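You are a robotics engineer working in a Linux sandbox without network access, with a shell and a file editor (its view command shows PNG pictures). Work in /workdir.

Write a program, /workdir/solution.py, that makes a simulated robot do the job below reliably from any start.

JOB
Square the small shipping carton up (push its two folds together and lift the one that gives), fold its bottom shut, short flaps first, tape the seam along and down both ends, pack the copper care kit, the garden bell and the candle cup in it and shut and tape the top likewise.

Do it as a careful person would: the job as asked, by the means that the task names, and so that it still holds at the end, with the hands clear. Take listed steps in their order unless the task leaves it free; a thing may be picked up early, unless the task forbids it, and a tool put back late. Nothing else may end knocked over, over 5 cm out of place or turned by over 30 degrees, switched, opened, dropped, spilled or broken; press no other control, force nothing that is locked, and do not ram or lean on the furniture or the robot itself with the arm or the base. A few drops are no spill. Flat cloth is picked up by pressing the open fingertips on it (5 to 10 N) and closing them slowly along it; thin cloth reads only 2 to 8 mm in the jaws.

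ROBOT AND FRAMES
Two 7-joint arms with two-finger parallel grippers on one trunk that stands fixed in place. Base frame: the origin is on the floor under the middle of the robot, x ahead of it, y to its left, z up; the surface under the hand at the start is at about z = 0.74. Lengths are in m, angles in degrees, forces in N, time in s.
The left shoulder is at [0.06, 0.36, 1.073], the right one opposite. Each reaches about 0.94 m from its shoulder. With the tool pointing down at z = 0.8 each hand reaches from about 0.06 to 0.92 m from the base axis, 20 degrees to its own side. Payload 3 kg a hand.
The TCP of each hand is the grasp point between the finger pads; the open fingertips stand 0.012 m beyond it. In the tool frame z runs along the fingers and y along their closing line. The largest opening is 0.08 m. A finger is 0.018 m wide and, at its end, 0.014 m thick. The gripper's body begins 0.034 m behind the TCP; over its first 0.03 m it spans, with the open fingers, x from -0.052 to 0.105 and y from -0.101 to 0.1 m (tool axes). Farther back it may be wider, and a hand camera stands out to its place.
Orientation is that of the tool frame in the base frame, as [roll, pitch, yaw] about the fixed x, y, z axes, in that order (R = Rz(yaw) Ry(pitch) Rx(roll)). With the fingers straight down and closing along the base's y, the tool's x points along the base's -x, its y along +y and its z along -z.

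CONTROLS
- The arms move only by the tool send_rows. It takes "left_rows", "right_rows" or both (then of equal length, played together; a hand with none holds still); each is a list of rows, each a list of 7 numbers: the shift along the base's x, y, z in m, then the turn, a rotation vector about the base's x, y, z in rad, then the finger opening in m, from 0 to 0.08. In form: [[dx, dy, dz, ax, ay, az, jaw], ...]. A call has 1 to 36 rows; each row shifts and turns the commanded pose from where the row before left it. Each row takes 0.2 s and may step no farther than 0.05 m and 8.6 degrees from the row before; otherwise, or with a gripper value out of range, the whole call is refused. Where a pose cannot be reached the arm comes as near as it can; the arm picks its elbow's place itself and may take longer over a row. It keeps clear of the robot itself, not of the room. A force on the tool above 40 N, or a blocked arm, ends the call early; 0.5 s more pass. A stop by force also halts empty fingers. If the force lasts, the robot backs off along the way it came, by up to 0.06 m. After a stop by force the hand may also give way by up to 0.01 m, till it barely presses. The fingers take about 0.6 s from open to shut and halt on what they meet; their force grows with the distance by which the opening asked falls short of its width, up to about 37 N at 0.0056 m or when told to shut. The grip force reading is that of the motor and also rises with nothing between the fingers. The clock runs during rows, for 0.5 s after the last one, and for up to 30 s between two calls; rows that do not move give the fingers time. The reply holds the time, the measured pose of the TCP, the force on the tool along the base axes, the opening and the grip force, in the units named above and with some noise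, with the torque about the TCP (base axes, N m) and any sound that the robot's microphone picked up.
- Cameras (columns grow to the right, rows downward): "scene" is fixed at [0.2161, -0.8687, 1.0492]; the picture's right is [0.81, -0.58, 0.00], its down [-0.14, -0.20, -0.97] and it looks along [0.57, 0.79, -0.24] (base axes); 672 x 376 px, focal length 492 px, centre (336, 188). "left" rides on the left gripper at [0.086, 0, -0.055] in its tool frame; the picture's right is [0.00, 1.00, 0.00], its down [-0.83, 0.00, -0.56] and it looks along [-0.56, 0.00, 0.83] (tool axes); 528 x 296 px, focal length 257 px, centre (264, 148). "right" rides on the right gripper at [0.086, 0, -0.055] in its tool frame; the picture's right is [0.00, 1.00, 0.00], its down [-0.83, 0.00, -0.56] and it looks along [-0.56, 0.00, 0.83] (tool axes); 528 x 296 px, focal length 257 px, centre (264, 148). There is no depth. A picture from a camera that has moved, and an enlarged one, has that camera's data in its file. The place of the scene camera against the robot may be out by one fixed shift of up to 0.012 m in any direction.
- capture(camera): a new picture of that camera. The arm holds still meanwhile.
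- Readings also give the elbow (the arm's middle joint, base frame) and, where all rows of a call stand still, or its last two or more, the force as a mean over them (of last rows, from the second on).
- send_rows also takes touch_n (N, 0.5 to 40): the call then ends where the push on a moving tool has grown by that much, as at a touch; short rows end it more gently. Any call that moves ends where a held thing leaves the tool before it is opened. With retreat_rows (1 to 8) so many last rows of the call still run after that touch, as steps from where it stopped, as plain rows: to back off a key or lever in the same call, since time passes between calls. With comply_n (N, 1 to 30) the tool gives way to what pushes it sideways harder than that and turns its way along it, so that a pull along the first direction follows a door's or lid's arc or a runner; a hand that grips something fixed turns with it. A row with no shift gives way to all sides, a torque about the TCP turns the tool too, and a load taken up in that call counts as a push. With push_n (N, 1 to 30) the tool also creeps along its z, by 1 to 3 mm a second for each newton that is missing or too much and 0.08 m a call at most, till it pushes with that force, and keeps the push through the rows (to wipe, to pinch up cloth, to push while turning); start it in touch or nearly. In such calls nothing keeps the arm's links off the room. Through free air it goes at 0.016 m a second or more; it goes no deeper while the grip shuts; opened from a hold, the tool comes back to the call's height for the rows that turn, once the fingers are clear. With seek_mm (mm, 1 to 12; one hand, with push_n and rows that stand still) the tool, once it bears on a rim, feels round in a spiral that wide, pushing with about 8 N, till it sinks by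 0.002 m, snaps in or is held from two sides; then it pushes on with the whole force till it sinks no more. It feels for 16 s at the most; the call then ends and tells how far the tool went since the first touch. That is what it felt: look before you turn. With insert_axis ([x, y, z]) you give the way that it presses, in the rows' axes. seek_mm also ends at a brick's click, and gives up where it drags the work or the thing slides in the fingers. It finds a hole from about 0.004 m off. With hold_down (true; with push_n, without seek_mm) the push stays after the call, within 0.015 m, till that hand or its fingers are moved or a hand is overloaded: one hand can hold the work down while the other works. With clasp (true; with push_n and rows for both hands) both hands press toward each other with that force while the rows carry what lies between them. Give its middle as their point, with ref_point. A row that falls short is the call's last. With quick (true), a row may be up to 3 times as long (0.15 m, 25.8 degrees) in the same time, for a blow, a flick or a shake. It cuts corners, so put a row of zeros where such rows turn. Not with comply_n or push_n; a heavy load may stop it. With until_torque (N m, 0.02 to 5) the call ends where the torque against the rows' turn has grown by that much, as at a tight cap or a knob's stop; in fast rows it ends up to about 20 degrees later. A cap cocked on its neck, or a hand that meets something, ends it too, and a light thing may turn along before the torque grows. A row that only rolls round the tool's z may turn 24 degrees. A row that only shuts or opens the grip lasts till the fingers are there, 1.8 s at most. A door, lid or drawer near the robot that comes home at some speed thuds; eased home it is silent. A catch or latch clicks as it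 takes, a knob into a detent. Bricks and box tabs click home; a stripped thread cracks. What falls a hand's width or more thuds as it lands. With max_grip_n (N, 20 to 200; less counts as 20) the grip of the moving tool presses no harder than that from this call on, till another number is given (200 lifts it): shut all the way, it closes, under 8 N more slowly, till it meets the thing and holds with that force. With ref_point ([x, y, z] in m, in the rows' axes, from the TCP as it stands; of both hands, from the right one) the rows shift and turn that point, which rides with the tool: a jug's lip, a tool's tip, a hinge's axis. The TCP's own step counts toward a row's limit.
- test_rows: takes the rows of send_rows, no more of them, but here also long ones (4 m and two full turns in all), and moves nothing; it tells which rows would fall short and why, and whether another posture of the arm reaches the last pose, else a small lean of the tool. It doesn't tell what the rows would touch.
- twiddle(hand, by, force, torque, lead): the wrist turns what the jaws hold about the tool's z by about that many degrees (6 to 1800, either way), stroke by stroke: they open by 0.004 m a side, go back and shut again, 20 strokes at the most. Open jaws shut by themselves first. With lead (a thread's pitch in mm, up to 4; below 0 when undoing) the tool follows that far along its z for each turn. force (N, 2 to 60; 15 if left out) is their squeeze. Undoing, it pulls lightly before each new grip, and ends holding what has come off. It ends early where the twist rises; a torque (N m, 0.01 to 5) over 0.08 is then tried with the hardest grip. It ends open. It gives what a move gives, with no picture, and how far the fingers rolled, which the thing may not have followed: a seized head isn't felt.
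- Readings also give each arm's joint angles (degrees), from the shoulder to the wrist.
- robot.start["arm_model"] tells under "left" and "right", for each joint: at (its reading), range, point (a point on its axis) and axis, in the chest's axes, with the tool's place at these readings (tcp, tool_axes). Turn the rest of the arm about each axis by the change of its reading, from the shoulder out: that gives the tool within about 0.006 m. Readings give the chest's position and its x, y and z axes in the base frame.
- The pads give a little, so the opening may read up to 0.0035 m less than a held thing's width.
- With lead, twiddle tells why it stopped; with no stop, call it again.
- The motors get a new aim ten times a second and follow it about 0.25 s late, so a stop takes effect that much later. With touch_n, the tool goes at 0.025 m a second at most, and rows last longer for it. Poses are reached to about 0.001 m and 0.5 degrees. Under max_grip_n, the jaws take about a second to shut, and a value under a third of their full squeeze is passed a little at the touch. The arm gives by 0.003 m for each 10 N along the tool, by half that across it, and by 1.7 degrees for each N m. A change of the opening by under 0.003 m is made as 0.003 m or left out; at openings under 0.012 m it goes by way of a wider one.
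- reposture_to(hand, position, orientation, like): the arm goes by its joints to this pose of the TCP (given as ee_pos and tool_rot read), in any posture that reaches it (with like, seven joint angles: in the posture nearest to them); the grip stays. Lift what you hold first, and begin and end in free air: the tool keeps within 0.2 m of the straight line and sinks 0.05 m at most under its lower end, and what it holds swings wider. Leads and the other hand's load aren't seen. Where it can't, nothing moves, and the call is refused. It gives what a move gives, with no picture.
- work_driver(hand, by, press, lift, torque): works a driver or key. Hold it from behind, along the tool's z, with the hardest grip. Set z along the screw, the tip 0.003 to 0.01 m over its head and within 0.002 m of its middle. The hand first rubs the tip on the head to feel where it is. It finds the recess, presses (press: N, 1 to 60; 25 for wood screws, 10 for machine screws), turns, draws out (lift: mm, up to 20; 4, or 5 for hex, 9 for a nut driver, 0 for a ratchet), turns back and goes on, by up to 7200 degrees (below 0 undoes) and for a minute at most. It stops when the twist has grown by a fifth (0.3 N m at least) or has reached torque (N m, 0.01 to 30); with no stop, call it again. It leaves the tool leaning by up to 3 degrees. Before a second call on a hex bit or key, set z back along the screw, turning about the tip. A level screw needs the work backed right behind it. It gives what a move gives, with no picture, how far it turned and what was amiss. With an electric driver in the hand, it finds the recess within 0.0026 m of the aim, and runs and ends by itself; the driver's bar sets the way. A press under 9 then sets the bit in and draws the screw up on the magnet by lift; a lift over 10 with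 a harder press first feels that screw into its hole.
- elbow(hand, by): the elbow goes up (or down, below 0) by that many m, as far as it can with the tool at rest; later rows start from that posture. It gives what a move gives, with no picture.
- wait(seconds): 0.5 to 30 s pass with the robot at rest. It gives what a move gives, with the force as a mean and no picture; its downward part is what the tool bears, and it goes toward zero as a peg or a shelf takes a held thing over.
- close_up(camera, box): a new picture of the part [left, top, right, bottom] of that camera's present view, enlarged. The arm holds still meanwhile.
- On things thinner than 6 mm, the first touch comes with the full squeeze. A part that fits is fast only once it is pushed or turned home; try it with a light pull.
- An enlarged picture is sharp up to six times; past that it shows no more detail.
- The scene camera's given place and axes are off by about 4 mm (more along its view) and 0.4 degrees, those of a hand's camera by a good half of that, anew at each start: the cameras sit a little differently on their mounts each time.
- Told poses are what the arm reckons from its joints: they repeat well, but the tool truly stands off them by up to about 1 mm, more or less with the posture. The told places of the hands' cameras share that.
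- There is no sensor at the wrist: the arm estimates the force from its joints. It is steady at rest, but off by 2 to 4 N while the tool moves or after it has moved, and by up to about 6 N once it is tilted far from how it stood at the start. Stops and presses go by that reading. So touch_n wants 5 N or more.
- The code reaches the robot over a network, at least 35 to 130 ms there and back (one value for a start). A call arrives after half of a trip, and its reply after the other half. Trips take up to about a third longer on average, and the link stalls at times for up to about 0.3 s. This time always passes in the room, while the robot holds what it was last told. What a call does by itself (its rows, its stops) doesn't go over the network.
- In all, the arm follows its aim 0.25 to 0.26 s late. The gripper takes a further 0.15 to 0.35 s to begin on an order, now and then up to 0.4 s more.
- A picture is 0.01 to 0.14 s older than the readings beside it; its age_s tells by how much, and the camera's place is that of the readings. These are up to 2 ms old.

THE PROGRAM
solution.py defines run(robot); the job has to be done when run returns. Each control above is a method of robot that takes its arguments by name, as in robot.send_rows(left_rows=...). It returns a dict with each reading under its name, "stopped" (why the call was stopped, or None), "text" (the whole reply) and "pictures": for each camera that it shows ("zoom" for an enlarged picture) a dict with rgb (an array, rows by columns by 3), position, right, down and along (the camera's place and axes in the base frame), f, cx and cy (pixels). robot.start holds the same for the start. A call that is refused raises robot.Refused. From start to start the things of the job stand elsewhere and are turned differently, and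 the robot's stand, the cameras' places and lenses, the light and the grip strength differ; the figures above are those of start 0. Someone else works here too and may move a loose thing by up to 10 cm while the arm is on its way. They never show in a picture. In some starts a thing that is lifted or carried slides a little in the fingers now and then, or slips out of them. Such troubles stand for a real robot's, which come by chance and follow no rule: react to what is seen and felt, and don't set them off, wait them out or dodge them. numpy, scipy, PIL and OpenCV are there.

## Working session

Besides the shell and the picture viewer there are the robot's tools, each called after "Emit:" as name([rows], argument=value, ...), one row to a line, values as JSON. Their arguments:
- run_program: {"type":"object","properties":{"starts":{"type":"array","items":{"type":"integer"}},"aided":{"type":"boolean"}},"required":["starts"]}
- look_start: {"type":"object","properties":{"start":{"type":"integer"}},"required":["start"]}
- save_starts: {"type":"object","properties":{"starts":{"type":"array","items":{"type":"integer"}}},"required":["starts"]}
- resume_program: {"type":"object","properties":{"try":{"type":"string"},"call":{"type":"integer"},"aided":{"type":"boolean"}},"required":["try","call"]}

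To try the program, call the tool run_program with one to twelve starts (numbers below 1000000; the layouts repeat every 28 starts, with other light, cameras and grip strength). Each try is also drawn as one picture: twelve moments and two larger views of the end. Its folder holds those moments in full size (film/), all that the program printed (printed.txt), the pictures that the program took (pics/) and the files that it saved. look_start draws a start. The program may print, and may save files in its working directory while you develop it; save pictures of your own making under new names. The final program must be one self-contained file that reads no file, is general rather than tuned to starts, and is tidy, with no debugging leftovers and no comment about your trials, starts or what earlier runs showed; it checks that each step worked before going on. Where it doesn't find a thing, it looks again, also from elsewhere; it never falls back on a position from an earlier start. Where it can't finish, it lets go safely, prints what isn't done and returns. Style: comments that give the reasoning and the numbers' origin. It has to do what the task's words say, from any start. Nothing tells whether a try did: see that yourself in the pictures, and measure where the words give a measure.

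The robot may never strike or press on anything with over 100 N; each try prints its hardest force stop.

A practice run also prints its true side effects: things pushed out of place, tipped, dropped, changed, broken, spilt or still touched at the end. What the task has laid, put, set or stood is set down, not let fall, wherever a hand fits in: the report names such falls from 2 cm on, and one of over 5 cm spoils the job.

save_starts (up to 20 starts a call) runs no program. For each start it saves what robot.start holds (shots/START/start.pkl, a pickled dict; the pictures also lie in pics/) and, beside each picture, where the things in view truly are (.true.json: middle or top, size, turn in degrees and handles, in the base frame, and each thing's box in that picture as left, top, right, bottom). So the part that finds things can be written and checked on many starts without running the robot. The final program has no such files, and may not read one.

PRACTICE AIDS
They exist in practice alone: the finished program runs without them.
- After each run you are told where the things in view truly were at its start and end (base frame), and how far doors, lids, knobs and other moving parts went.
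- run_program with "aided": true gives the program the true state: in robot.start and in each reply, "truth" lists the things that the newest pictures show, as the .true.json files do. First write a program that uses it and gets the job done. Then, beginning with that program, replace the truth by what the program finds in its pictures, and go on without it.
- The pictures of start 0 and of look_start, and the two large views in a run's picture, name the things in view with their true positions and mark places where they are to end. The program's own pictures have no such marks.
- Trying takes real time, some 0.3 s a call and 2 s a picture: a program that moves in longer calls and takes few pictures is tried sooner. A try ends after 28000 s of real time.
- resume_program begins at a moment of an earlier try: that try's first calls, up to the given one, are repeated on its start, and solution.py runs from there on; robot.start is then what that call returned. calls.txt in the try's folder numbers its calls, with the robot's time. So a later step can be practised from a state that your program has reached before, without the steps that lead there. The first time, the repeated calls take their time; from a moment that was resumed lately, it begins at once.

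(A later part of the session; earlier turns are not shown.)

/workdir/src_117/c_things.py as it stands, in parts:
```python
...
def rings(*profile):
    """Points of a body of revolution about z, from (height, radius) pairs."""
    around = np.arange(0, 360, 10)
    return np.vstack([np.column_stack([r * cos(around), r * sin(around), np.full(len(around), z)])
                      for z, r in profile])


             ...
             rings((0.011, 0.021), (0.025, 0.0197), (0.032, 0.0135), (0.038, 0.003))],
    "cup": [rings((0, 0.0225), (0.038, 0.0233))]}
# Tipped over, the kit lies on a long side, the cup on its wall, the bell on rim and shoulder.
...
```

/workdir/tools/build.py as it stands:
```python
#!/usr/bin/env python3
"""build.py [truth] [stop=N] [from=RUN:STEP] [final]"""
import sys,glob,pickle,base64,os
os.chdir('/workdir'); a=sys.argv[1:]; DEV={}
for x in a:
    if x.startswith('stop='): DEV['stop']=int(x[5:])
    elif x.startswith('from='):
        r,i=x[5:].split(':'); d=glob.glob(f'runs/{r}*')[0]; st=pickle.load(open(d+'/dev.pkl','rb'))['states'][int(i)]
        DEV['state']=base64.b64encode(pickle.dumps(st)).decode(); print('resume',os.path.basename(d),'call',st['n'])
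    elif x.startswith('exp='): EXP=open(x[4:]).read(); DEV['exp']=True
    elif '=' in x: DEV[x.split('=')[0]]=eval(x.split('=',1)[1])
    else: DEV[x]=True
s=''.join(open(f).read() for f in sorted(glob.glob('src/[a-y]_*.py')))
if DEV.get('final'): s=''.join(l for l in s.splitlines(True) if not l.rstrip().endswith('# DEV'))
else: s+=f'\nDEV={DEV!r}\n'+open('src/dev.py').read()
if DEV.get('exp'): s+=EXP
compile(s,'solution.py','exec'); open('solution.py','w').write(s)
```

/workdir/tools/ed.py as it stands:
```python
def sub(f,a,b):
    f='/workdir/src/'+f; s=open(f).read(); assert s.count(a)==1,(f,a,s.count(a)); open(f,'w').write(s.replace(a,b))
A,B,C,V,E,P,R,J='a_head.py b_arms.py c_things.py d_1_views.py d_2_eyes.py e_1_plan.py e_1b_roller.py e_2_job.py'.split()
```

```bash
cd /workdir && python3 - <<'EOF'
exec(open('/workdir/tools/ed.py').read())
sub(C,'"cup": [rings((0, 0.0225), (0.038, 0.0233))]}','"cup": [rings((0, 0.0215), (0.003, 0.0233), (0.038, 0.0235))]}')
EOF
python3 vis/q_prior.py; python3 tools/build.py from=114_start167:1 stop=2; cat src/dev.py | sed -n 40,140p
```

```text
kit 48 standing [0.9832 0.9921 1.     1.    ] tipped [0.1356 0.4133 0.4418 0.5505] diff [0.4421 0.5575 0.5849]
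bell 54 standing [0.9634 0.987  1.     1.    ] tipped [0.3836 0.4306 0.5357 0.5904] diff [0.4096 0.4643 0.5575]
cup 43 standing [0.8472 0.8766 0.9474 1.    ] tipped [0.3846 0.5455 0.626  0.6883] diff [0.163  0.3088 0.396 ]
resume 114_start167 call 7
            elif 'left_ee_pos' in r:
                hs = [h for h in HANDS if h + '_rows' in kw or kw.get('hand') == h] or HANDS
                extra = [l for l in r['text'].split('\n') if not l.startswith(('left_', 'right_', 'chest', 'time', 'left joints', 'right joints', 'stops so far'))]
                if name != 'test_rows':
                    log(f"{s.n} [{r['time']:.0f}] {who}", *[f"{h[0].upper()} p{fm(r[h+'_ee_pos'],3)} F{fm(r[h+'_ft_force'],0)} {'T'+fm(r[h+'_torque'],2)+' ' if DEV.get('T') else ''}g{r[h+'_finger_gap']*1000:.1f}{'/%.0f' % r[h+'_grip_force'] if DEV.get('T') else ''} q{fm(r[h+'_joint angles'],0)}" for h in hs], ' | '.join(extra)[:300])
            return r
        return call
NAMES = {'kit': 'copper care kit', 'bell': 'garden bell', 'cup': 'candle cup'}
def true_flat(T):
    t = T['c']; yaw = wrap(t['yaw'] + 180)
    return Box('lying', at_height(vec(*t['centre']) - 0.075 * heading(yaw), TABLE), yaw, FLAT_SHEAR)
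def true_box(T, guess):
    F = vec(*T['c']['centre']); yaw = guess.yaw + wrap(T['c']['yaw'] - guess.yaw, 180)
    s = heading(yaw); n = EZ if guess.stance == 'lying' else heading(yaw + 90)
    toleft = -heading(T['c']['yaw'])
    W = {k: vec(*T[f'c {k} wall']['centre']) for k in ('left', 'right', 'back') if f'c {k} wall' in T}
    th = next((T[f'c {k} wall']['now'] if k != 'back' else 180 - T[f'c {k} wall']['now'] for k in W), 90.0)
    sg = np.sign(((next(iter(W.values())) if W else guess.centre + 0.07 * EZ) - F) @ n)
    lp = sg * n * sin(th) - toleft * cos(th)
    cs = [F + HALF_SHORT * lp] + [w + {'left': -HALF_LONG * toleft, 'right': HALF_LONG * toleft, 'back': -HALF_SHORT * lp}[k] for k, w in W.items()]
    c = np.mean(cs, 0); shear = np.degrees(np.arcsin(sg * lp @ s))
    end = 'top' if guess.stance == 'upright' else 'bottom'
    names = ['left', 'right'][::int(np.sign(toleft @ s))] + ['back', 'front'][::int(sg)]
    return Box(guess.stance, at_height(c, TABLE), yaw, shear, tuple(T.get(f'c {w} {end} flap', {}).get('now', g) for w, g in zip(names, guess.flaps)))
def true_good(T, name):
    t = T[NAMES[name]]
    return Good(name, at_height(t['centre'], TABLE), t['yaw'] if name == 'kit' else 0.0)
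def true_gun(T):
    t = T['red tape gun']; return Gun(vec(*t['handles'][0]), rot(EZ, t['yaw']))
def true_slide(job, T):
    t = T.get('red tape gun')
    if not t: return ''
    p, R, _ = job.arms.pose('right'); G = R @ GUN_GRIP.R.T; o = p - G @ GUN_GRIP.p
    H = G.T @ (vec(*t['handles'][0]) - o); C = G.T @ (vec(*t['centre']) - o)
    return ' true ' + fm((H[0] * 1000, (H[2] + (C[2] - H[2]) * 0.062 / (C[0] - H[0])) * 1000, np.degrees((H[2] - C[2]) / (C[0] - H[0]))))
def sbox(b): return f'{b.stance} {fm(b.centre[:2],4)} yaw {b.yaw:.1f} shear {b.shear:.1f} flaps {fm(b.flaps,0)}'
class TruthEyes: pass
def watch(job, spy):
    """log each vision result beside the truth"""
    E = job.eyes
    def recent(): return {k: t for k, t in spy.truth.items() if spy.n - spy.fresh[k] < 3}
    def diff(a, b): return f'err {fm((a.centre - b.centre)[:2] * 1000)} {wrap(a.yaw - b.yaw, 180):.1f}'
    def show(name, r, a):
        T = recent(); met = f' met {getattr(E, "met", 0):.2f}'
        if name in ('find_flat', 'calibrate'): return sbox(r) + (' ' + diff(r, true_flat(T)) if 'c' in T else '') + (' mounts ' + ' '.join(fm(E.mount[h] * 1000) for h in HANDS) if name == 'calibrate' else '')
        if name == 'find_box':
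            t = true_box(T, r) if 'c' in T else None
            return sbox(r) + met + (f' {diff(r, t)} true shear {t.shear:.1f} flaps {fm(t.flaps, 0)} tilt {T["c"]["tilt"]}' if t else '')
        if name == 'find_good': return f'{r.name} {fm(r.centre[:2], 4)} {r.yaw:.0f} {"TIPPED" * r.tipped}' + met + (f' {diff(r, true_good(T, r.name))} tilt {T[NAMES[r.name]]["tilt"]}' if NAMES[r.name] in T else '')
        if name == 'find_gun':
            t = true_gun(T) if 'red tape gun' in T else None
            return f'{fm(r.p[:2], 4)} {azimuth(r.R[:, 0]):.1f}' + met + (f' err {fm((r.place(GUN_GRIP.p) - t.place(GUN_GRIP.p)) * 1000)} {wrap(azimuth(r.R[:, 0]) - azimuth(t.R[:, 0])):.1f}' if t else '')
        if name == 'find_slide': return fm(r * (1000, 1000, 1)) + met + true_slide(job, T)
        return str(r)
    def wrapped(name):
        f = getattr(E, name)
        def call(*a):
            try: r = f(*a)
            except Trouble as e: log('   >', name, 'TROUBLE', e, f'met {getattr(E, "met", 0):.2f}'); raise
            try: log('   >', name, show(name, r, a))
            except Exception as e: log('   >', name, r, repr(e))
            return r
        return call
    for name in ('find_left_edge', 'find_flat', 'calibrate', 'find_box', 'has_moved', 'short_flap_angles', 'is_taped', 'is_in_box', 'lies_there', 'find_good', 'find_gun', 'find_slide'): setattr(E, name, wrapped(name))
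    if DEV.get('weak'):
        tg = job.take_gun
        def take_gun():
            spy.send_rows(right_rows=[[0, 0, 0, 0, 0, 0, job.arms.aim['right'].jaw]], max_grip_n=20 if spy.step.startswith('6') else 200); tg()
        job.take_gun = take_gun
    rec = job.recover
    def recover():
        log('!! recover', traceback.format_exc().strip().split('\n')[-1]); rec()
        if DEV.get('once'): raise RuntimeError('once')
    job.recover = recover
def plain(v):
    if hasattr(v, '_fields'): return ('NT', type(v).__name__, [plain(x) for x in v])
    if isinstance(v, dict): return {k: plain(x) for k, x in v.items()}
    return v
def unplain(v):
    if isinstance(v, tuple) and len(v) == 3 and isinstance(v[0], str) and v[0] == 'NT': return globals()[v[1]](*[unplain(x) for x in v[2]])
    if isinstance(v, dict): return {k: unplain(x) for k, x in v.items()}
    return v
def run(robot):
    st = pickle.loads(base64.b64decode(DEV['state'])) if DEV.get('state') else None
    spy = Spy(robot, st['n'] if st else 0); job = spy.job = Job(spy); states = {}; watch(job, spy)
    if st:
        job.__dict__.update(unplain(st['job'])); job.left_edge = job.left_edge or job.table[1]; job.eyes.mount = st['mount']; job.eyes.white = st['white']
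        for h in HANDS: job.arms.aim[h] = job.arms.aim[h]._replace(jaw=st['jaw'][h])
    try:
        if DEV.get('exp'):
            spy.n = DEV.get('n', spy.n); i = -1; experiment(job, spy)
        for i, (name, step) in enumerate(job.steps()):
            if DEV.get('exp') or st and i < st['i']: continue
            states[i] = dict(i=i, n=spy.n, mount=dict(job.eyes.mount), white=dict(job.eyes.white), jaw={h: job.arms.aim[h].jaw for h in HANDS}, job=plain({k: v for k, v in job.__dict__.items() if k not in ('arms', 'eyes', 'recover', 'take_gun', 'failures')}))
            if i >= DEV.get('stop', 99): break
            spy.step = f'{i} {name}'; log(f'== {i} {name} (call {spy.n})')
            if not job.attempt(name, step): raise RuntimeError('gave up')
        print('ok', i, 'calls', spy.n)
    except Exception as e:
        print('FAILED', spy.step, 'call', spy.n, repr(e)[:150]); log(traceback.format_exc())
    pickle.dump(dict(states=states, shots=spy.shots, white=job.eyes.white, mount=job.eyes.mount), open('dev.pkl', 'wb'))
```

Emit:
resume_program(try="114_start167", call=119, aided=true)

```text
start 167: the program ran to its end; ended at 263 s after 32 calls; force stops 0; side effects: none; picture: runs/119_start167/film.png
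truly, at the start (base frame, m): small shipping carton middle [0.667, -0.135, 0.742], turned -74.0 degrees; copper care kit middle [0.673, 0.143, 0.756], turned -35.0 degrees; small shipping carton inside top [0.619, -0.149, 0.818], turned -74.0 degrees; garden bell middle [0.818, 0.067, 0.765], turned 56.0 degrees; candle cup middle [0.895, 0.205, 0.759], turned -89.0 degrees; small shipping carton front bottom flap middle [0.577, -0.161, 0.742], turned to 0.0 degrees (shut 90.0, open 0.0); small shipping carton left bottom flap middle [0.571, -0.126, 0.748], turned to 0.0 degrees (shut 90.0, open 0.0); small shipping carton back bottom flap middle [0.617, -0.305, 0.751], turned to 0.0 degrees (shut 90.0, open 0.0); small shipping carton left wall middle [0.657, -0.101, 0.748], turned to 2.0 degrees (shut 90.0, open 0.0); small shipping carton right bottom flap middle [0.631, -0.338, 0.744], turned to -0.0 degrees (shut 90.0, open 0.0); small shipping carton back wall middle [0.708, -0.28, 0.751], turned to 178.0 degrees (shut 90.0, open 0.0); small shipping carton right wall middle [0.717, -0.314, 0.744], turned to 2.0 degrees (shut 90.0, open 0.0); small shipping carton left top flap middle [0.744, -0.077, 0.748], turned to 0.0 degrees (shut 90.0, open 0.0); small shipping carton front top flap middle [0.757, -0.11, 0.742], turned to 0.0 degrees (shut 90.0, open 0.0); small shipping carton back top flap middle [0.798, -0.254, 0.751], turned to 0.0 degrees (shut 90.0, open 0.0); small shipping carton right top flap middle [0.804, -0.289, 0.744], turned to -0.0 degrees (shut 90.0, open 0.0)
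truly, at the end (base frame, m): small shipping carton middle [0.667, -0.135, 0.742], turned -74.0 degrees; copper care kit middle [0.599, 0.253, 0.756], turned -90.0 degrees; small shipping carton inside top [0.619, -0.149, 0.818], turned -74.0 degrees; garden bell middle [0.78, 0.341, 0.765], turned 56.0 degrees; candle cup middle [0.689, 0.278, 0.759], turned -89.0 degrees
truly, parts that move: small shipping carton front bottom flap turns from 90 (shut) to 0 (open) degrees: 0 at the start, 0 to 0 on the way, 0 at the end; small shipping carton left bottom flap turns from 90 (shut) to 0 (open) degrees: 0 at the start, 0 to 0 on the way, 0 at the end; small shipping carton back bottom flap turns from 90 (shut) to 0 (open) degrees: 0 at the start, 0 to 0 on the way, 0 at the end; small shipping carton left wall turns from 90 (shut) to 0 (open) degrees: 2 at the start, 2 to 2 on the way, 2 at the end; small shipping carton right bottom flap turns from 90 (shut) to 0 (open) degrees: -0 at the start, -0 to -0 on the way, -0 at the end; small shipping carton back wall turns from 90 (shut) to 0 (open) degrees: 178 at the start, 178 to 178 on the way, 178 at the end; small shipping carton right wall turns from 90 (shut) to 0 (open) degrees: 2 at the start, 2 to 2 on the way, 2 at the end; small shipping carton left top flap turns from 90 (shut) to 0 (open) degrees: 0 at the start, 0 to 0 on the way, 0 at the end
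ok 2 calls 39
```

```bash
cd /workdir && awk 'length>110 && !/# DEV$/ {print FILENAME": "FNR}' src/[a-y]_*.py; python3 tools/build.py final && python3 -c "import ast;ast.parse(open('solution.py').read())" && wc -l solution.py && rm -rf src_119 && cp -r src src_119
```

```text
2052 solution.py
```

Emit:
run_program(starts=[211,184,185,186,187,188,189,190,191,192,193,194])

```text
start 211: the program ran to its end; ended at 848 s after 478 calls; force stops 0; side effects: none; picture: runs/120_start211/film.png
truly, at the start (base frame, m): small shipping carton middle [0.716, -0.172, 0.742], turned -113.0 degrees; copper care kit middle [0.702, 0.065, 0.756], turned -130.0 degrees; small shipping carton inside top [0.671, -0.153, 0.818], turned -113.0 degrees; garden bell middle [0.879, -0.043, 0.765], turned 36.0 degrees; candle cup middle [0.664, 0.196, 0.759], turned -12.0 degrees; small shipping carton back bottom flap middle [0.571, -0.273, 0.751], turned to 0.0 degrees (shut 90.0, open 0.0); small shipping carton right bottom flap middle [0.561, -0.307, 0.744], turned to -0.0 degrees (shut 90.0, open 0.0); small shipping carton back wall middle [0.658, -0.31, 0.751], turned to 178.0 degrees (shut 90.0, open 0.0); small shipping carton front bottom flap middle [0.63, -0.135, 0.742], turned to 0.0 degrees (shut 90.0, open 0.0); small shipping carton left bottom flap middle [0.647, -0.105, 0.748], turned to 0.0 degrees (shut 90.0, open 0.0); small shipping carton left wall middle [0.73, -0.14, 0.748], turned to 2.0 degrees (shut 90.0, open 0.0); small shipping carton back top flap middle [0.744, -0.347, 0.751], turned to 0.0 degrees (shut 90.0, open 0.0); small shipping carton front top flap middle [0.803, -0.209, 0.742], turned to 0.0 degrees (shut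 90.0, open 0.0); small shipping carton left top flap middle [0.813, -0.175, 0.748], turned to 0.0 degrees (shut 90.0, open 0.0)
truly, at the end (base frame, m): small shipping carton middle [0.664, -0.023, 0.797], turned 2.0 degrees; small shipping carton front top flap middle [0.665, -0.061, 0.853], turned to 90.4 degrees (shut 90.0, open 0.0); small shipping carton back top flap middle [0.673, -0.138, 0.853], turned to 90.1 degrees (shut 90.0, open 0.0); small shipping carton left top flap middle [0.595, -0.1, 0.846], turned to 94.2 degrees (shut 90.0, open 0.0); small shipping carton back wall middle [0.674, -0.176, 0.797], turned to 92.6 degrees (shut 90.0, open 0.0); small shipping carton left wall middle [0.557, -0.102, 0.797], turned to 87.4 degrees (shut 90.0, open 0.0)
truly, parts that move: small shipping carton back bottom flap turns from 90 (shut) to 0 (open) degrees: 0 at the start, -4.4 to 90.5 on the way, 90 at the end; small shipping carton right bottom flap turns from 90 (shut) to 0 (open) degrees: -0 at the start, -0 to 160.8 on the way, 91.7 at the end; small shipping carton back wall turns from 90 (shut) to 0 (open) degrees: 178 at the start, 49.9 to 178 on the way, 92.6 at the end; small shipping carton front bottom flap turns from 90 (shut) to 0 (open) degrees: 0 at the start, 0 to 90.5 on the way, 90 at the end; small shipping carton left bottom flap turns from 90 (shut) to 0 (open) degrees: 0 at the start, 0 to 160.3 on the way, 91.7 at the end; small shipping carton left wall turns from 90 (shut) to 0 (open) degrees: 2 at the start, 2 to 130.1 on the way, 87.4 at the end; small shipping carton back top flap turns from 90 (shut) to 0 (open) degrees: 0 at the start, -120.8 to 90.4 on the way, 90.1 at the end; small shipping carton front top flap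 turns from 90 (shut) to 0 (open) degrees: 0 at the start, -117.8 to 90.4 on the way, 90.4 at the end
Trying to move the goods aside: the kit does not lie as it was seen
Trying to tape the top: the gun does not sit in the fingers as it should
The goods are packed and the carton is taped at both ends.

start 184: the program ran to its end; ended at 747 s after 429 calls; force stops 0; side effects: none; picture: runs/120_start184/film.png
truly, at the start (base frame, m): small shipping carton middle [0.732, -0.263, 0.742], turned -106.0 degrees; copper care kit middle [0.605, 0.09, 0.756], turned -166.0 degrees; small shipping carton inside top [0.684, -0.249, 0.818], turned -106.0 degrees; garden bell middle [0.652, -0.053, 0.765], turned 115.0 degrees; candle cup middle [0.73, 0.2, 0.759], turned -156.0 degrees; small shipping carton back bottom flap middle [0.6, -0.381, 0.751], turned to 0.0 degrees (shut 90.0, open 0.0); small shipping carton right bottom flap middle [0.594, -0.415, 0.744], turned to -0.0 degrees (shut 90.0, open 0.0); small shipping carton back wall middle [0.69, -0.407, 0.751], turned to 178.0 degrees (shut 90.0, open 0.0); small shipping carton right wall middle [0.68, -0.441, 0.744], turned to 2.0 degrees (shut 90.0, open 0.0); small shipping carton front bottom flap middle [0.641, -0.237, 0.742], turned to 0.0 degrees (shut 90.0, open 0.0); small shipping carton left bottom flap middle [0.655, -0.204, 0.748], turned to 0.0 degrees (shut 90.0, open 0.0); small shipping carton left wall middle [0.741, -0.229, 0.748], turned to 2.0 degrees (shut 90.0, open 0.0); small shipping carton back top flap middle [0.78, -0.433, 0.751], turned to 0.0 degrees (shut 90.0, open 0.0); small shipping carton right top flap middle [0.767, -0.465, 0.744], turned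 to -0.0 degrees (shut 90.0, open 0.0); small shipping carton front top flap middle [0.822, -0.289, 0.742], turned to 0.0 degrees (shut 90.0, open 0.0); small shipping carton left top flap middle [0.828, -0.254, 0.748], turned to 0.0 degrees (shut 90.0, open 0.0)
truly, at the end (base frame, m): small shipping carton middle [0.679, -0.023, 0.797], turned 0.0 degrees; small shipping carton front top flap middle [0.679, -0.061, 0.853], turned to 90.4 degrees (shut 90.0, open 0.0); small shipping carton left top flap middle [0.609, -0.099, 0.846], turned to 94.9 degrees (shut 90.0, open 0.0); small shipping carton back top flap middle [0.687, -0.138, 0.853], turned to 90.2 degrees (shut 90.0, open 0.0); small shipping carton left wall middle [0.571, -0.101, 0.797], turned to 87.5 degrees (shut 90.0, open 0.0); small shipping carton back wall middle [0.687, -0.176, 0.797], turned to 92.5 degrees (shut 90.0, open 0.0)
truly, parts that move: small shipping carton back bottom flap turns from 90 (shut) to 0 (open) degrees: 0 at the start, -5.2 to 90.4 on the way, 90 at the end; small shipping carton right bottom flap turns from 90 (shut) to 0 (open) degrees: -0 at the start, -0 to 156.6 on the way, 89.9 at the end; small shipping carton back wall turns from 90 (shut) to 0 (open) degrees: 178 at the start, 50.1 to 178 on the way, 92.5 at the end; small shipping carton right wall turns from 90 (shut) to 0 (open) degrees: 2 at the start, 2 to 129.9 on the way, 87.5 at the end; small shipping carton front bottom flap turns from 90 (shut) to 0 (open) degrees: 0 at the start, 0 to 90.5 on the way, 90 at the end; small shipping carton left bottom flap turns from 90 (shut) to 0 (open) degrees: 0 at the start, 0 to 163.5 on the way, 93.4 at the end; small shipping carton left wall turns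 from 90 (shut) to 0 (open) degrees: 2 at the start, 2 to 129.9 on the way, 87.5 at the end; small shipping carton back top flap turns from 90 (shut) to 0 (open) degrees: 0 at the start, -119 to 90.5 on the way, 90.2 at the end
The goods are packed and the carton is taped at both ends.

start 185: the program ran to its end; ended at 768 s after 444 calls; force stops 0; side effects: none; picture: runs/120_start185/film.png
truly, at the start (base frame, m): small shipping carton middle [0.648, -0.185, 0.742], turned -97.0 degrees; copper care kit middle [0.732, 0.086, 0.756], turned 4.0 degrees; small shipping carton inside top [0.599, -0.179, 0.818], turned -97.0 degrees; garden bell middle [0.688, -0.007, 0.765], turned 62.0 degrees; candle cup middle [0.722, 0.187, 0.759], turned -130.0 degrees; small shipping carton back bottom flap middle [0.537, -0.323, 0.751], turned to 0.0 degrees (shut 90.0, open 0.0); small shipping carton back wall middle [0.63, -0.334, 0.751], turned to 178.0 degrees (shut 90.0, open 0.0); small shipping carton front bottom flap middle [0.555, -0.174, 0.742], turned to 0.0 degrees (shut 90.0, open 0.0); small shipping carton left bottom flap middle [0.563, -0.139, 0.748], turned to 0.0 degrees (shut 90.0, open 0.0); small shipping carton left wall middle [0.652, -0.15, 0.748], turned to 2.0 degrees (shut 90.0, open 0.0); small shipping carton back top flap middle [0.723, -0.345, 0.751], turned to 0.0 degrees (shut 90.0, open 0.0); small shipping carton front top flap middle [0.741, -0.197, 0.742], turned to 0.0 degrees (shut 90.0, open 0.0); small shipping carton left top flap middle [0.742, -0.161, 0.748], turned to 0.0 degrees (shut 90.0, open 0.0)
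truly, at the end (base frame, m): small shipping carton middle [0.678, -0.024, 0.797], turned 1.0 degrees; small shipping carton front top flap middle [0.679, -0.062, 0.853], turned to 90.4 degrees (shut 90.0, open 0.0); small shipping carton left top flap middle [0.609, -0.1, 0.846], turned to 94.7 degrees (shut 90.0, open 0.0); small shipping carton back top flap middle [0.686, -0.139, 0.853], turned to 90.2 degrees (shut 90.0, open 0.0); small shipping carton left wall middle [0.571, -0.102, 0.797], turned to 87.4 degrees (shut 90.0, open 0.0); small shipping carton back wall middle [0.687, -0.177, 0.797], turned to 92.6 degrees (shut 90.0, open 0.0)
truly, parts that move: small shipping carton back bottom flap turns from 90 (shut) to 0 (open) degrees: 0 at the start, -2.7 to 90.4 on the way, 90 at the end; small shipping carton back wall turns from 90 (shut) to 0 (open) degrees: 178 at the start, 50 to 178 on the way, 92.6 at the end; small shipping carton front bottom flap turns from 90 (shut) to 0 (open) degrees: 0 at the start, 0 to 90.4 on the way, 90 at the end; small shipping carton left bottom flap turns from 90 (shut) to 0 (open) degrees: 0 at the start, 0 to 158 on the way, 90.4 at the end; small shipping carton left wall turns from 90 (shut) to 0 (open) degrees: 2 at the start, 2 to 130 on the way, 87.4 at the end; small shipping carton back top flap turns from 90 (shut) to 0 (open) degrees: 0 at the start, -120.5 to 90.4 on the way, 90.2 at the end; small shipping carton front top flap turns from 90 (shut) to 0 (open) degrees: 0 at the start, -120 to 90.4 on the way, 90.4 at the end; small shipping carton left top flap turns from 90 (shut) to 0 (open) degrees: 0 at the start, -0.1 to 159.7 on the way, 94.7 at the end
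The goods are packed and the carton is taped at both ends.

start 186: the program ran to its end; ended at 770 s after 417 calls; force stops 0; side effects: none; picture: runs/120_start186/film.png
truly, at the start (base frame, m): copper care kit middle [0.645, 0.029, 0.756], turned -173.0 degrees; small shipping carton inside top [0.627, -0.189, 0.818], turned -73.0 degrees; garden bell middle [0.766, 0.152, 0.765], turned 9.0 degrees; candle cup middle [0.81, 0.057, 0.759], turned 147.0 degrees; small shipping carton back bottom flap middle [0.629, -0.346, 0.751], turned to 0.0 degrees (shut 90.0, open 0.0); small shipping carton right bottom flap middle [0.643, -0.378, 0.744], turned to -0.0 degrees (shut 90.0, open 0.0); small shipping carton front bottom flap middle [0.585, -0.202, 0.742], turned to 0.0 degrees (shut 90.0, open 0.0); small shipping carton back wall middle [0.718, -0.318, 0.751], turned to 178.0 degrees (shut 90.0, open 0.0); small shipping carton left bottom flap middle [0.579, -0.168, 0.748], turned to 0.0 degrees (shut 90.0, open 0.0); small shipping carton right wall middle [0.729, -0.352, 0.744], turned to 2.0 degrees (shut 90.0, open 0.0); small shipping carton left wall middle [0.665, -0.141, 0.748], turned to 2.0 degrees (shut 90.0, open 0.0); small shipping carton back top flap middle [0.808, -0.291, 0.751], turned to 0.0 degrees (shut 90.0, open 0.0); small shipping carton front top flap middle [0.765, -0.148, 0.742], turned to 0.0 degrees (shut 90.0, open 0.0); small shipping carton left top flap middle [0.751, -0.115, 0.748], turned to 0.0 degrees (shut 90.0, open 0.0); narrow gold wing middle [0.66, 0.815, 0.774], turned -90.0 degrees
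truly, at the end (base frame, m): small shipping carton middle [0.676, -0.024, 0.797], turned 1.0 degrees; small shipping carton front top flap middle [0.676, -0.062, 0.853], turned to 90.4 degrees (shut 90.0, open 0.0); small shipping carton left top flap middle [0.606, -0.1, 0.846], turned to 94.1 degrees (shut 90.0, open 0.0); small shipping carton back top flap middle [0.684, -0.139, 0.853], turned to 90.2 degrees (shut 90.0, open 0.0); small shipping carton left wall middle [0.568, -0.102, 0.797], turned to 87.5 degrees (shut 90.0, open 0.0); small shipping carton back wall middle [0.684, -0.177, 0.797], turned to 92.5 degrees (shut 90.0, open 0.0)
truly, parts that move: small shipping carton back bottom flap turns from 90 (shut) to 0 (open) degrees: 0 at the start, -4.7 to 90.4 on the way, 90 at the end; small shipping carton right bottom flap turns from 90 (shut) to 0 (open) degrees: -0 at the start, -0 to 159.3 on the way, 91.2 at the end; small shipping carton front bottom flap turns from 90 (shut) to 0 (open) degrees: 0 at the start, 0 to 90.4 on the way, 90 at the end; small shipping carton back wall turns from 90 (shut) to 0 (open) degrees: 178 at the start, 50.1 to 178 on the way, 92.5 at the end; small shipping carton left bottom flap turns from 90 (shut) to 0 (open) degrees: 0 at the start, 0 to 158.6 on the way, 91.1 at the end; small shipping carton right wall turns from 90 (shut) to 0 (open) degrees: 2 at the start, 2 to 129.9 on the way, 87.5 at the end; small shipping carton left wall turns from 90 (shut) to 0 (open) degrees: 2 at the start, 2 to 129.9 on the way, 87.5 at the end; small shipping carton back top flap turns from 90 (shut) to 0 (open) degrees: 0 at the start, -118 to 90.4 on the way, 90.2 at the end
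The goods are packed and the carton is taped at both ends.

start 187: the program ran to its end; ended at 728 s after 406 calls; force stops 0; side effects: none; picture: runs/120_start187/film.png
truly, at the start (base frame, m): small shipping carton middle [0.69, -0.075, 0.742], turned -90.0 degrees; copper care kit middle [0.69, 0.22, 0.756], turned -10.0 degrees; small shipping carton inside top [0.64, -0.075, 0.818], turned -90.0 degrees; garden bell middle [0.592, 0.172, 0.765], turned 28.0 degrees; candle cup middle [0.819, 0.252, 0.759], turned 115.0 degrees; small shipping carton back bottom flap middle [0.596, -0.225, 0.751], turned to 0.0 degrees (shut 90.0, open 0.0); small shipping carton back wall middle [0.69, -0.225, 0.751], turned to 178.0 degrees (shut 90.0, open 0.0); small shipping carton right bottom flap middle [0.6, -0.26, 0.744], turned to -0.0 degrees (shut 90.0, open 0.0); small shipping carton front bottom flap middle [0.596, -0.075, 0.742], turned to 0.0 degrees (shut 90.0, open 0.0); small shipping carton right wall middle [0.69, -0.26, 0.744], turned to 2.0 degrees (shut 90.0, open 0.0); small shipping carton left bottom flap middle [0.6, -0.04, 0.748], turned to 0.0 degrees (shut 90.0, open 0.0); small shipping carton left wall middle [0.69, -0.04, 0.748], turned to 2.0 degrees (shut 90.0, open 0.0); small shipping carton back top flap middle [0.784, -0.225, 0.751], turned to 0.0 degrees (shut 90.0, open 0.0); small shipping carton right top flap middle [0.78, -0.26, 0.744], turned to -0.0 degrees (shut 90.0, open 0.0); small shipping carton front top flap middle [0.784, -0.075, 0.742], turned to 0.0 degrees (shut 90.0, open 0.0); small shipping carton left top flap middle [0.78, -0.04, 0.748], turned to 0.0 degrees (shut 90.0, open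 0.0)
truly, at the end (base frame, m): small shipping carton middle [0.679, -0.023, 0.797], turned 1.0 degrees; small shipping carton front top flap middle [0.679, -0.061, 0.853], turned to 90.4 degrees (shut 90.0, open 0.0); small shipping carton left top flap middle [0.609, -0.099, 0.847], turned to 93.4 degrees (shut 90.0, open 0.0); small shipping carton back top flap middle [0.686, -0.138, 0.853], turned to 90.2 degrees (shut 90.0, open 0.0); small shipping carton left wall middle [0.571, -0.101, 0.797], turned to 87.5 degrees (shut 90.0, open 0.0); small shipping carton back wall middle [0.687, -0.176, 0.797], turned to 92.5 degrees (shut 90.0, open 0.0)
truly, parts that move: small shipping carton back bottom flap turns from 90 (shut) to 0 (open) degrees: 0 at the start, -4.4 to 90.5 on the way, 90 at the end; small shipping carton back wall turns from 90 (shut) to 0 (open) degrees: 178 at the start, 49.9 to 178 on the way, 92.5 at the end; small shipping carton right bottom flap turns from 90 (shut) to 0 (open) degrees: -0 at the start, -0 to 162.7 on the way, 92.8 at the end; small shipping carton front bottom flap turns from 90 (shut) to 0 (open) degrees: 0 at the start, 0 to 90.4 on the way, 90 at the end; small shipping carton right wall turns from 90 (shut) to 0 (open) degrees: 2 at the start, 2 to 130.1 on the way, 87.5 at the end; small shipping carton left bottom flap turns from 90 (shut) to 0 (open) degrees: 0 at the start, 0 to 155.3 on the way, 89.7 at the end; small shipping carton left wall turns from 90 (shut) to 0 (open) degrees: 2 at the start, 2 to 130.1 on the way, 87.5 at the end; small shipping carton back top flap turns from 90 (shut) to 0 (open) degrees: 0 at the start, -119.3 to 90.4 on the way, 90.2 at the end
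The goods are packed and the carton is taped at both ends.

start 188: the program ran to its end; ended at 719 s after 391 calls; force stops 0; side effects: none; picture: runs/120_start188/film.png
truly, at the start (base frame, m): small shipping carton middle [0.69, -0.075, 0.742], turned -90.0 degrees; copper care kit middle [0.715, 0.345, 0.756], turned 86.0 degrees; small shipping carton inside top [0.64, -0.075, 0.818], turned -90.0 degrees; garden bell middle [0.826, 0.197, 0.765], turned -48.0 degrees; candle cup middle [0.55, 0.226, 0.759], turned -122.0 degrees; small shipping carton back bottom flap middle [0.596, -0.225, 0.751], turned to 0.0 degrees (shut 90.0, open 0.0); small shipping carton front bottom flap middle [0.596, -0.075, 0.742], turned to 0.0 degrees (shut 90.0, open 0.0); small shipping carton left bottom flap middle [0.6, -0.04, 0.748], turned to 0.0 degrees (shut 90.0, open 0.0); small shipping carton back wall middle [0.69, -0.225, 0.751], turned to 178.0 degrees (shut 90.0, open 0.0); small shipping carton left wall middle [0.69, -0.04, 0.748], turned to 2.0 degrees (shut 90.0, open 0.0); small shipping carton back top flap middle [0.784, -0.225, 0.751], turned to 0.0 degrees (shut 90.0, open 0.0); small shipping carton front top flap middle [0.784, -0.075, 0.742], turned to 0.0 degrees (shut 90.0, open 0.0); small shipping carton left top flap middle [0.78, -0.04, 0.748], turned to 0.0 degrees (shut 90.0, open 0.0)
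truly, at the end (base frame, m): small shipping carton middle [0.674, -0.023, 0.797], turned 1.0 degrees; small shipping carton front top flap middle [0.675, -0.061, 0.853], turned to 90.4 degrees (shut 90.0, open 0.0); small shipping carton left top flap middle [0.605, -0.099, 0.847], turned to 93.2 degrees (shut 90.0, open 0.0); small shipping carton back top flap middle [0.682, -0.138, 0.853], turned to 90.2 degrees (shut 90.0, open 0.0); small shipping carton left wall middle [0.567, -0.102, 0.797], turned to 87.6 degrees (shut 90.0, open 0.0); small shipping carton back wall middle [0.683, -0.176, 0.797], turned to 92.4 degrees (shut 90.0, open 0.0)
truly, parts that move: small shipping carton back bottom flap turns from 90 (shut) to 0 (open) degrees: 0 at the start, -4.9 to 90.4 on the way, 90 at the end; small shipping carton front bottom flap turns from 90 (shut) to 0 (open) degrees: 0 at the start, 0 to 90.4 on the way, 90 at the end; small shipping carton left bottom flap turns from 90 (shut) to 0 (open) degrees: 0 at the start, 0 to 159 on the way, 91.1 at the end; small shipping carton back wall turns from 90 (shut) to 0 (open) degrees: 178 at the start, 49.2 to 178 on the way, 92.4 at the end; small shipping carton left wall turns from 90 (shut) to 0 (open) degrees: 2 at the start, 2 to 130.8 on the way, 87.6 at the end; small shipping carton back top flap turns from 90 (shut) to 0 (open) degrees: 0 at the start, -119.9 to 90.5 on the way, 90.2 at the end; small shipping carton front top flap turns from 90 (shut) to 0 (open) degrees: 0 at the start, -120.6 to 90.4 on the way, 90.4 at the end; small shipping carton left top flap turns from 90 (shut) to 0 (open) degrees: 0 at the start, 0 to 156.8 on the way, 93.2 at the end
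The goods are packed and the carton is taped at both ends.

start 189: the program ran to its end; ended at 983 s after 558 calls; force stops 0; side effects: none; picture: runs/120_start189/film.png
truly, at the start (base frame, m): small shipping carton middle [0.694, -0.042, 0.742], turned -77.0 degrees; copper care kit middle [0.769, 0.205, 0.756], turned -148.0 degrees; small shipping carton inside top [0.646, -0.054, 0.818], turned -77.0 degrees; garden bell middle [0.892, 0.261, 0.765], turned 164.0 degrees; candle cup middle [0.641, 0.161, 0.759], turned 141.0 degrees; small shipping carton back bottom flap middle [0.637, -0.21, 0.751], turned to 0.0 degrees (shut 90.0, open 0.0); small shipping carton right bottom flap middle [0.649, -0.243, 0.744], turned to -0.0 degrees (shut 90.0, open 0.0); small shipping carton front bottom flap middle [0.603, -0.064, 0.742], turned to 0.0 degrees (shut 90.0, open 0.0); small shipping carton back wall middle [0.728, -0.188, 0.751], turned to 178.0 degrees (shut 90.0, open 0.0); small shipping carton left bottom flap middle [0.598, -0.029, 0.748], turned to 0.0 degrees (shut 90.0, open 0.0); small shipping carton right wall middle [0.737, -0.222, 0.744], turned to 2.0 degrees (shut 90.0, open 0.0); small shipping carton left wall middle [0.686, -0.008, 0.748], turned to 2.0 degrees (shut 90.0, open 0.0); small shipping carton back top flap middle [0.82, -0.166, 0.751], turned to 0.0 degrees (shut 90.0, open 0.0); small shipping carton right top flap middle [0.824, -0.201, 0.744], turned to -0.0 degrees (shut 90.0, open 0.0); red tape gun middle [0.706, -0.489, 0.769], turned 18.0 degrees; small shipping carton front top flap middle [0.785, -0.021, 0.742], turned to 0.0 degrees (shut 90.0, open 0.0)
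truly, at the end (base frame, m): small shipping carton middle [0.677, -0.023, 0.797], turned 1.0 degrees; small shipping carton front top flap middle [0.678, -0.061, 0.853], turned to 90.4 degrees (shut 90.0, open 0.0); small shipping carton left top flap middle [0.608, -0.099, 0.846], turned to 94.4 degrees (shut 90.0, open 0.0); small shipping carton back top flap middle [0.685, -0.138, 0.853], turned to 90.2 degrees (shut 90.0, open 0.0); small shipping carton left wall middle [0.57, -0.102, 0.797], turned to 87.4 degrees (shut 90.0, open 0.0); small shipping carton back wall middle [0.686, -0.176, 0.797], turned to 92.6 degrees (shut 90.0, open 0.0)
truly, parts that move: small shipping carton back bottom flap turns from 90 (shut) to 0 (open) degrees: 0 at the start, -5.1 to 90.5 on the way, 90 at the end; small shipping carton right bottom flap turns from 90 (shut) to 0 (open) degrees: -0 at the start, -0 to 162.8 on the way, 93 at the end; small shipping carton front bottom flap turns from 90 (shut) to 0 (open) degrees: 0 at the start, 0 to 90.5 on the way, 90 at the end; small shipping carton back wall turns from 90 (shut) to 0 (open) degrees: 178 at the start, 49.7 to 178 on the way, 92.6 at the end; small shipping carton left bottom flap turns from 90 (shut) to 0 (open) degrees: 0 at the start, 0 to 159.4 on the way, 91.4 at the end; small shipping carton right wall turns from 90 (shut) to 0 (open) degrees: 2 at the start, 2 to 130.3 on the way, 87.4 at the end; small shipping carton left wall turns from 90 (shut) to 0 (open) degrees: 2 at the start, 2 to 130.3 on the way, 87.4 at the end; small shipping carton back top flap turns from 90 (shut) to 0 (open) degrees: 0 at the start, -120 to 90.4 on the way, 90.2 at the end
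Trying to move the goods aside: the kit is not between the fingers
Trying to tape the bottom: the gun has slid too far in the fingers
Trying to tape the bottom: the gun does not sit in the fingers as it should
Trying to pack the bell: stopped in row 8 (left hand): the held thing left the tool; the commanded pose is now the measured one
The goods are packed and the carton is taped at both ends.

start 190: the program ran to its end; ended at 781 s after 442 calls; force stops 0; side effects: none; picture: runs/120_start190/film.png
truly, at the start (base frame, m): small shipping carton middle [0.72, -0.118, 0.742], turned -84.0 degrees; copper care kit middle [0.812, 0.212, 0.756], turned -77.0 degrees; small shipping carton inside top [0.671, -0.123, 0.818], turned -84.0 degrees; garden bell middle [0.645, 0.044, 0.765], turned -82.0 degrees; candle cup middle [0.613, 0.189, 0.759], turned -146.0 degrees; small shipping carton back bottom flap middle [0.643, -0.277, 0.751], turned to 0.0 degrees (shut 90.0, open 0.0); small shipping carton right bottom flap middle [0.65, -0.311, 0.744], turned to -0.0 degrees (shut 90.0, open 0.0); small shipping carton back wall middle [0.736, -0.267, 0.751], turned to 178.0 degrees (shut 90.0, open 0.0); small shipping carton front bottom flap middle [0.627, -0.128, 0.742], turned to 0.0 degrees (shut 90.0, open 0.0); small shipping carton left bottom flap middle [0.627, -0.093, 0.748], turned to 0.0 degrees (shut 90.0, open 0.0); red tape gun middle [0.7, -0.458, 0.769], turned 11.0 degrees; small shipping carton left wall middle [0.717, -0.083, 0.748], turned to 2.0 degrees (shut 90.0, open 0.0); small shipping carton back top flap middle [0.829, -0.257, 0.751], turned to 0.0 degrees (shut 90.0, open 0.0); small shipping carton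 front top flap middle [0.814, -0.108, 0.742], turned to 0.0 degrees (shut 90.0, open 0.0); small shipping carton left top flap middle [0.806, -0.074, 0.748], turned to 0.0 degrees (shut 90.0, open 0.0)
truly, at the end (base frame, m): small shipping carton middle [0.679, -0.021, 0.797], turned 1.0 degrees; small shipping carton front top flap middle [0.68, -0.06, 0.853], turned to 90.4 degrees (shut 90.0, open 0.0); small shipping carton left top flap middle [0.61, -0.097, 0.846], turned to 94.4 degrees (shut 90.0, open 0.0); small shipping carton back top flap middle [0.687, -0.137, 0.853], turned to 90.2 degrees (shut 90.0, open 0.0); small shipping carton left wall middle [0.572, -0.099, 0.797], turned to 87.4 degrees (shut 90.0, open 0.0); small shipping carton back wall middle [0.687, -0.175, 0.797], turned to 92.6 degrees (shut 90.0, open 0.0)
truly, parts that move: small shipping carton back bottom flap turns from 90 (shut) to 0 (open) degrees: 0 at the start, -4.6 to 90.4 on the way, 90 at the end; small shipping carton right bottom flap turns from 90 (shut) to 0 (open) degrees: -0 at the start, -0 to 155.9 on the way, 89.8 at the end; small shipping carton back wall turns from 90 (shut) to 0 (open) degrees: 178 at the start, 50 to 178 on the way, 92.6 at the end; small shipping carton front bottom flap turns from 90 (shut) to 0 (open) degrees: 0 at the start, 0 to 90.5 on the way, 90 at the end; small shipping carton left bottom flap turns from 90 (shut) to 0 (open) degrees: 0 at the start, 0 to 163.7 on the way, 93.6 at the end; small shipping carton left wall turns from 90 (shut) to 0 (open) degrees: 2 at the start, 2 to 130 on the way, 87.4 at the end; small shipping carton back top flap turns from 90 (shut) to 0 (open) degrees: 0 at the start, -117.6 to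 90.4 on the way, 90.2 at the end; small shipping carton front top flap turns from 90 (shut) to 0 (open) degrees: 0 at the start, -117.5 to 90.4 on the way, 90.4 at the end
Trying to pack the bell: the bell is not between the fingers
The goods are packed and the carton is taped at both ends.

start 191: the program ran to its end; ended at 574 s after 346 calls; force stops 0; side effects: copper care kit was let fall 5 cm into its place; picture: runs/120_start191/film.png
truly, at the start (base frame, m): small shipping carton middle [0.695, -0.109, 0.742], turned -94.0 degrees; copper care kit middle [0.817, 0.084, 0.756], turned 144.0 degrees; small shipping carton inside top [0.645, -0.105, 0.818], turned -94.0 degrees; garden bell middle [0.761, 0.328, 0.765], turned 106.0 degrees; candle cup middle [0.709, 0.126, 0.759], turned -168.0 degrees; small shipping carton back wall middle [0.683, -0.258, 0.751], turned to 178.0 degrees (shut 90.0, open 0.0); small shipping carton back bottom flap middle [0.59, -0.251, 0.751], turned to 0.0 degrees (shut 90.0, open 0.0); small shipping carton right wall middle [0.681, -0.293, 0.744], turned to 2.0 degrees (shut 90.0, open 0.0); small shipping carton right bottom flap middle [0.591, -0.286, 0.744], turned to -0.0 degrees (shut 90.0, open 0.0); small shipping carton back top flap middle [0.777, -0.265, 0.751], turned to 0.0 degrees (shut 90.0, open 0.0); small shipping carton left wall middle [0.698, -0.074, 0.748], turned to 2.0 degrees (shut 90.0, open 0.0); small shipping carton front bottom flap middle [0.601, -0.101, 0.742], turned to 0.0 degrees (shut 90.0, open 0.0); small shipping carton left bottom flap middle [0.608, -0.067, 0.748], turned to 0.0 degrees (shut 90.0, open 0.0); small shipping carton right top flap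 middle [0.77, -0.3, 0.744], turned to -0.0 degrees (shut 90.0, open 0.0); small shipping carton front top flap middle [0.788, -0.116, 0.742], turned to 0.0 degrees (shut 90.0, open 0.0); small shipping carton left top flap middle [0.787, -0.081, 0.748], turned to 0.0 degrees (shut 90.0, open 0.0)
truly, at the end (base frame, m): small shipping carton middle [0.672, -0.023, 0.797], turned 0.0 degrees; copper care kit middle [0.626, 0.396, 0.786], turned -142.0 degrees; small shipping carton inside top [0.673, -0.1, 0.748], turned 0.0 degrees; garden bell middle [0.761, 0.328, 0.765], turned 106.0 degrees; candle cup middle [0.598, 0.273, 0.759], turned -167.0 degrees; small shipping carton left top flap middle [0.564, -0.101, 0.887], turned to -0.1 degrees (shut 90.0, open 0.0); small shipping carton front top flap middle [0.672, 0.01, 0.872], turned to -60.2 degrees (shut 90.0, open 0.0); small shipping carton back top flap middle [0.68, -0.21, 0.872], turned to -60.0 degrees (shut 90.0, open 0.0); small shipping carton right top flap middle [0.788, -0.099, 0.887], turned to 0.1 degrees (shut 90.0, open 0.0); small shipping carton back wall middle [0.68, -0.177, 0.797], turned to 92.6 degrees (shut 90.0, open 0.0); small shipping carton left wall middle [0.564, -0.101, 0.797], turned to 87.4 degrees (shut 90.0, open 0.0)
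truly, parts that move: small shipping carton back wall turns from 90 (shut) to 0 (open) degrees: 178 at the start, 49.5 to 178 on the way, 92.6 at the end; small shipping carton back bottom flap turns from 90 (shut) to 0 (open) degrees: 0 at the start, -4.1 to 90.5 on the way, 90.1 at the end; small shipping carton right wall turns from 90 (shut) to 0 (open) degrees: 2 at the start, 2 to 130.5 on the way, 87.4 at the end; small shipping carton right bottom flap turns from 90 (shut) to 0 (open) degrees: -0 at the start, -0 to 162.6 on the way, 93 at the end; small shipping carton back top flap turns from 90 (shut) to 0 (open) degrees: 0 at the start, -118.9 to 8.4 on the way, -60 at the end; small shipping carton left wall turns from 90 (shut) to 0 (open) degrees: 2 at the start, 2 to 130.5 on the way, 87.4 at the end; small shipping carton front bottom flap turns from 90 (shut) to 0 (open) degrees: 0 at the start, 0 to 90.4 on the way, 90.3 at the end; small shipping carton left bottom flap turns from 90 (shut) to 0 (open) degrees: 0 at the start, 0 to 156 on the way, 90.3 at the end
Trying to pack the care kit: stopped in row 8 (left hand): the held thing left the tool; the commanded pose is now the measured one
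Trying to pack the care kit: the kit is not in sight
Trying to pack the care kit: the kit is not in sight
Trying to pack the care kit: the kit is not in sight
Trying to pack the care kit: the kit is not in sight
Trying to pack the care kit: the kit is not in sight
Trying to pack the care kit: the kit is not in sight
Trying to pack the care kit: the kit is not in sight
Not done: pack the care kit, pack the bell, pack the cup, raise the top's long flaps, fold the top's short flaps, fold the top's long flaps, tape the top, put the tape gun back.

start 192: the program ran to its end; ended at 738 s after 410 calls; force stops 1, the hardest at 40 N; side effects: none; picture: runs/120_start192/film.png
truly, at the start (base frame, m): small shipping carton middle [0.74, -0.125, 0.742], turned -90.0 degrees; copper care kit middle [0.701, 0.26, 0.756], turned 138.0 degrees; small shipping carton inside top [0.69, -0.125, 0.818], turned -90.0 degrees; garden bell middle [0.735, 0.13, 0.765], turned 176.0 degrees; candle cup middle [0.856, 0.165, 0.759], turned -140.0 degrees; small shipping carton back bottom flap middle [0.646, -0.275, 0.751], turned to 0.0 degrees (shut 90.0, open 0.0); small shipping carton right bottom flap middle [0.65, -0.31, 0.744], turned to -0.0 degrees (shut 90.0, open 0.0); small shipping carton front bottom flap middle [0.646, -0.125, 0.742], turned to 0.0 degrees (shut 90.0, open 0.0); small shipping carton back wall middle [0.74, -0.275, 0.751], turned to 178.0 degrees (shut 90.0, open 0.0); small shipping carton left bottom flap middle [0.65, -0.09, 0.748], turned to 0.0 degrees (shut 90.0, open 0.0); small shipping carton left wall middle [0.74, -0.09, 0.748], turned to 2.0 degrees (shut 90.0, open 0.0); small shipping carton back top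 flap middle [0.834, -0.275, 0.751], turned to 0.0 degrees (shut 90.0, open 0.0); small shipping carton front top flap middle [0.834, -0.125, 0.742], turned to 0.0 degrees (shut 90.0, open 0.0); small shipping carton left top flap middle [0.83, -0.09, 0.748], turned to 0.0 degrees (shut 90.0, open 0.0)
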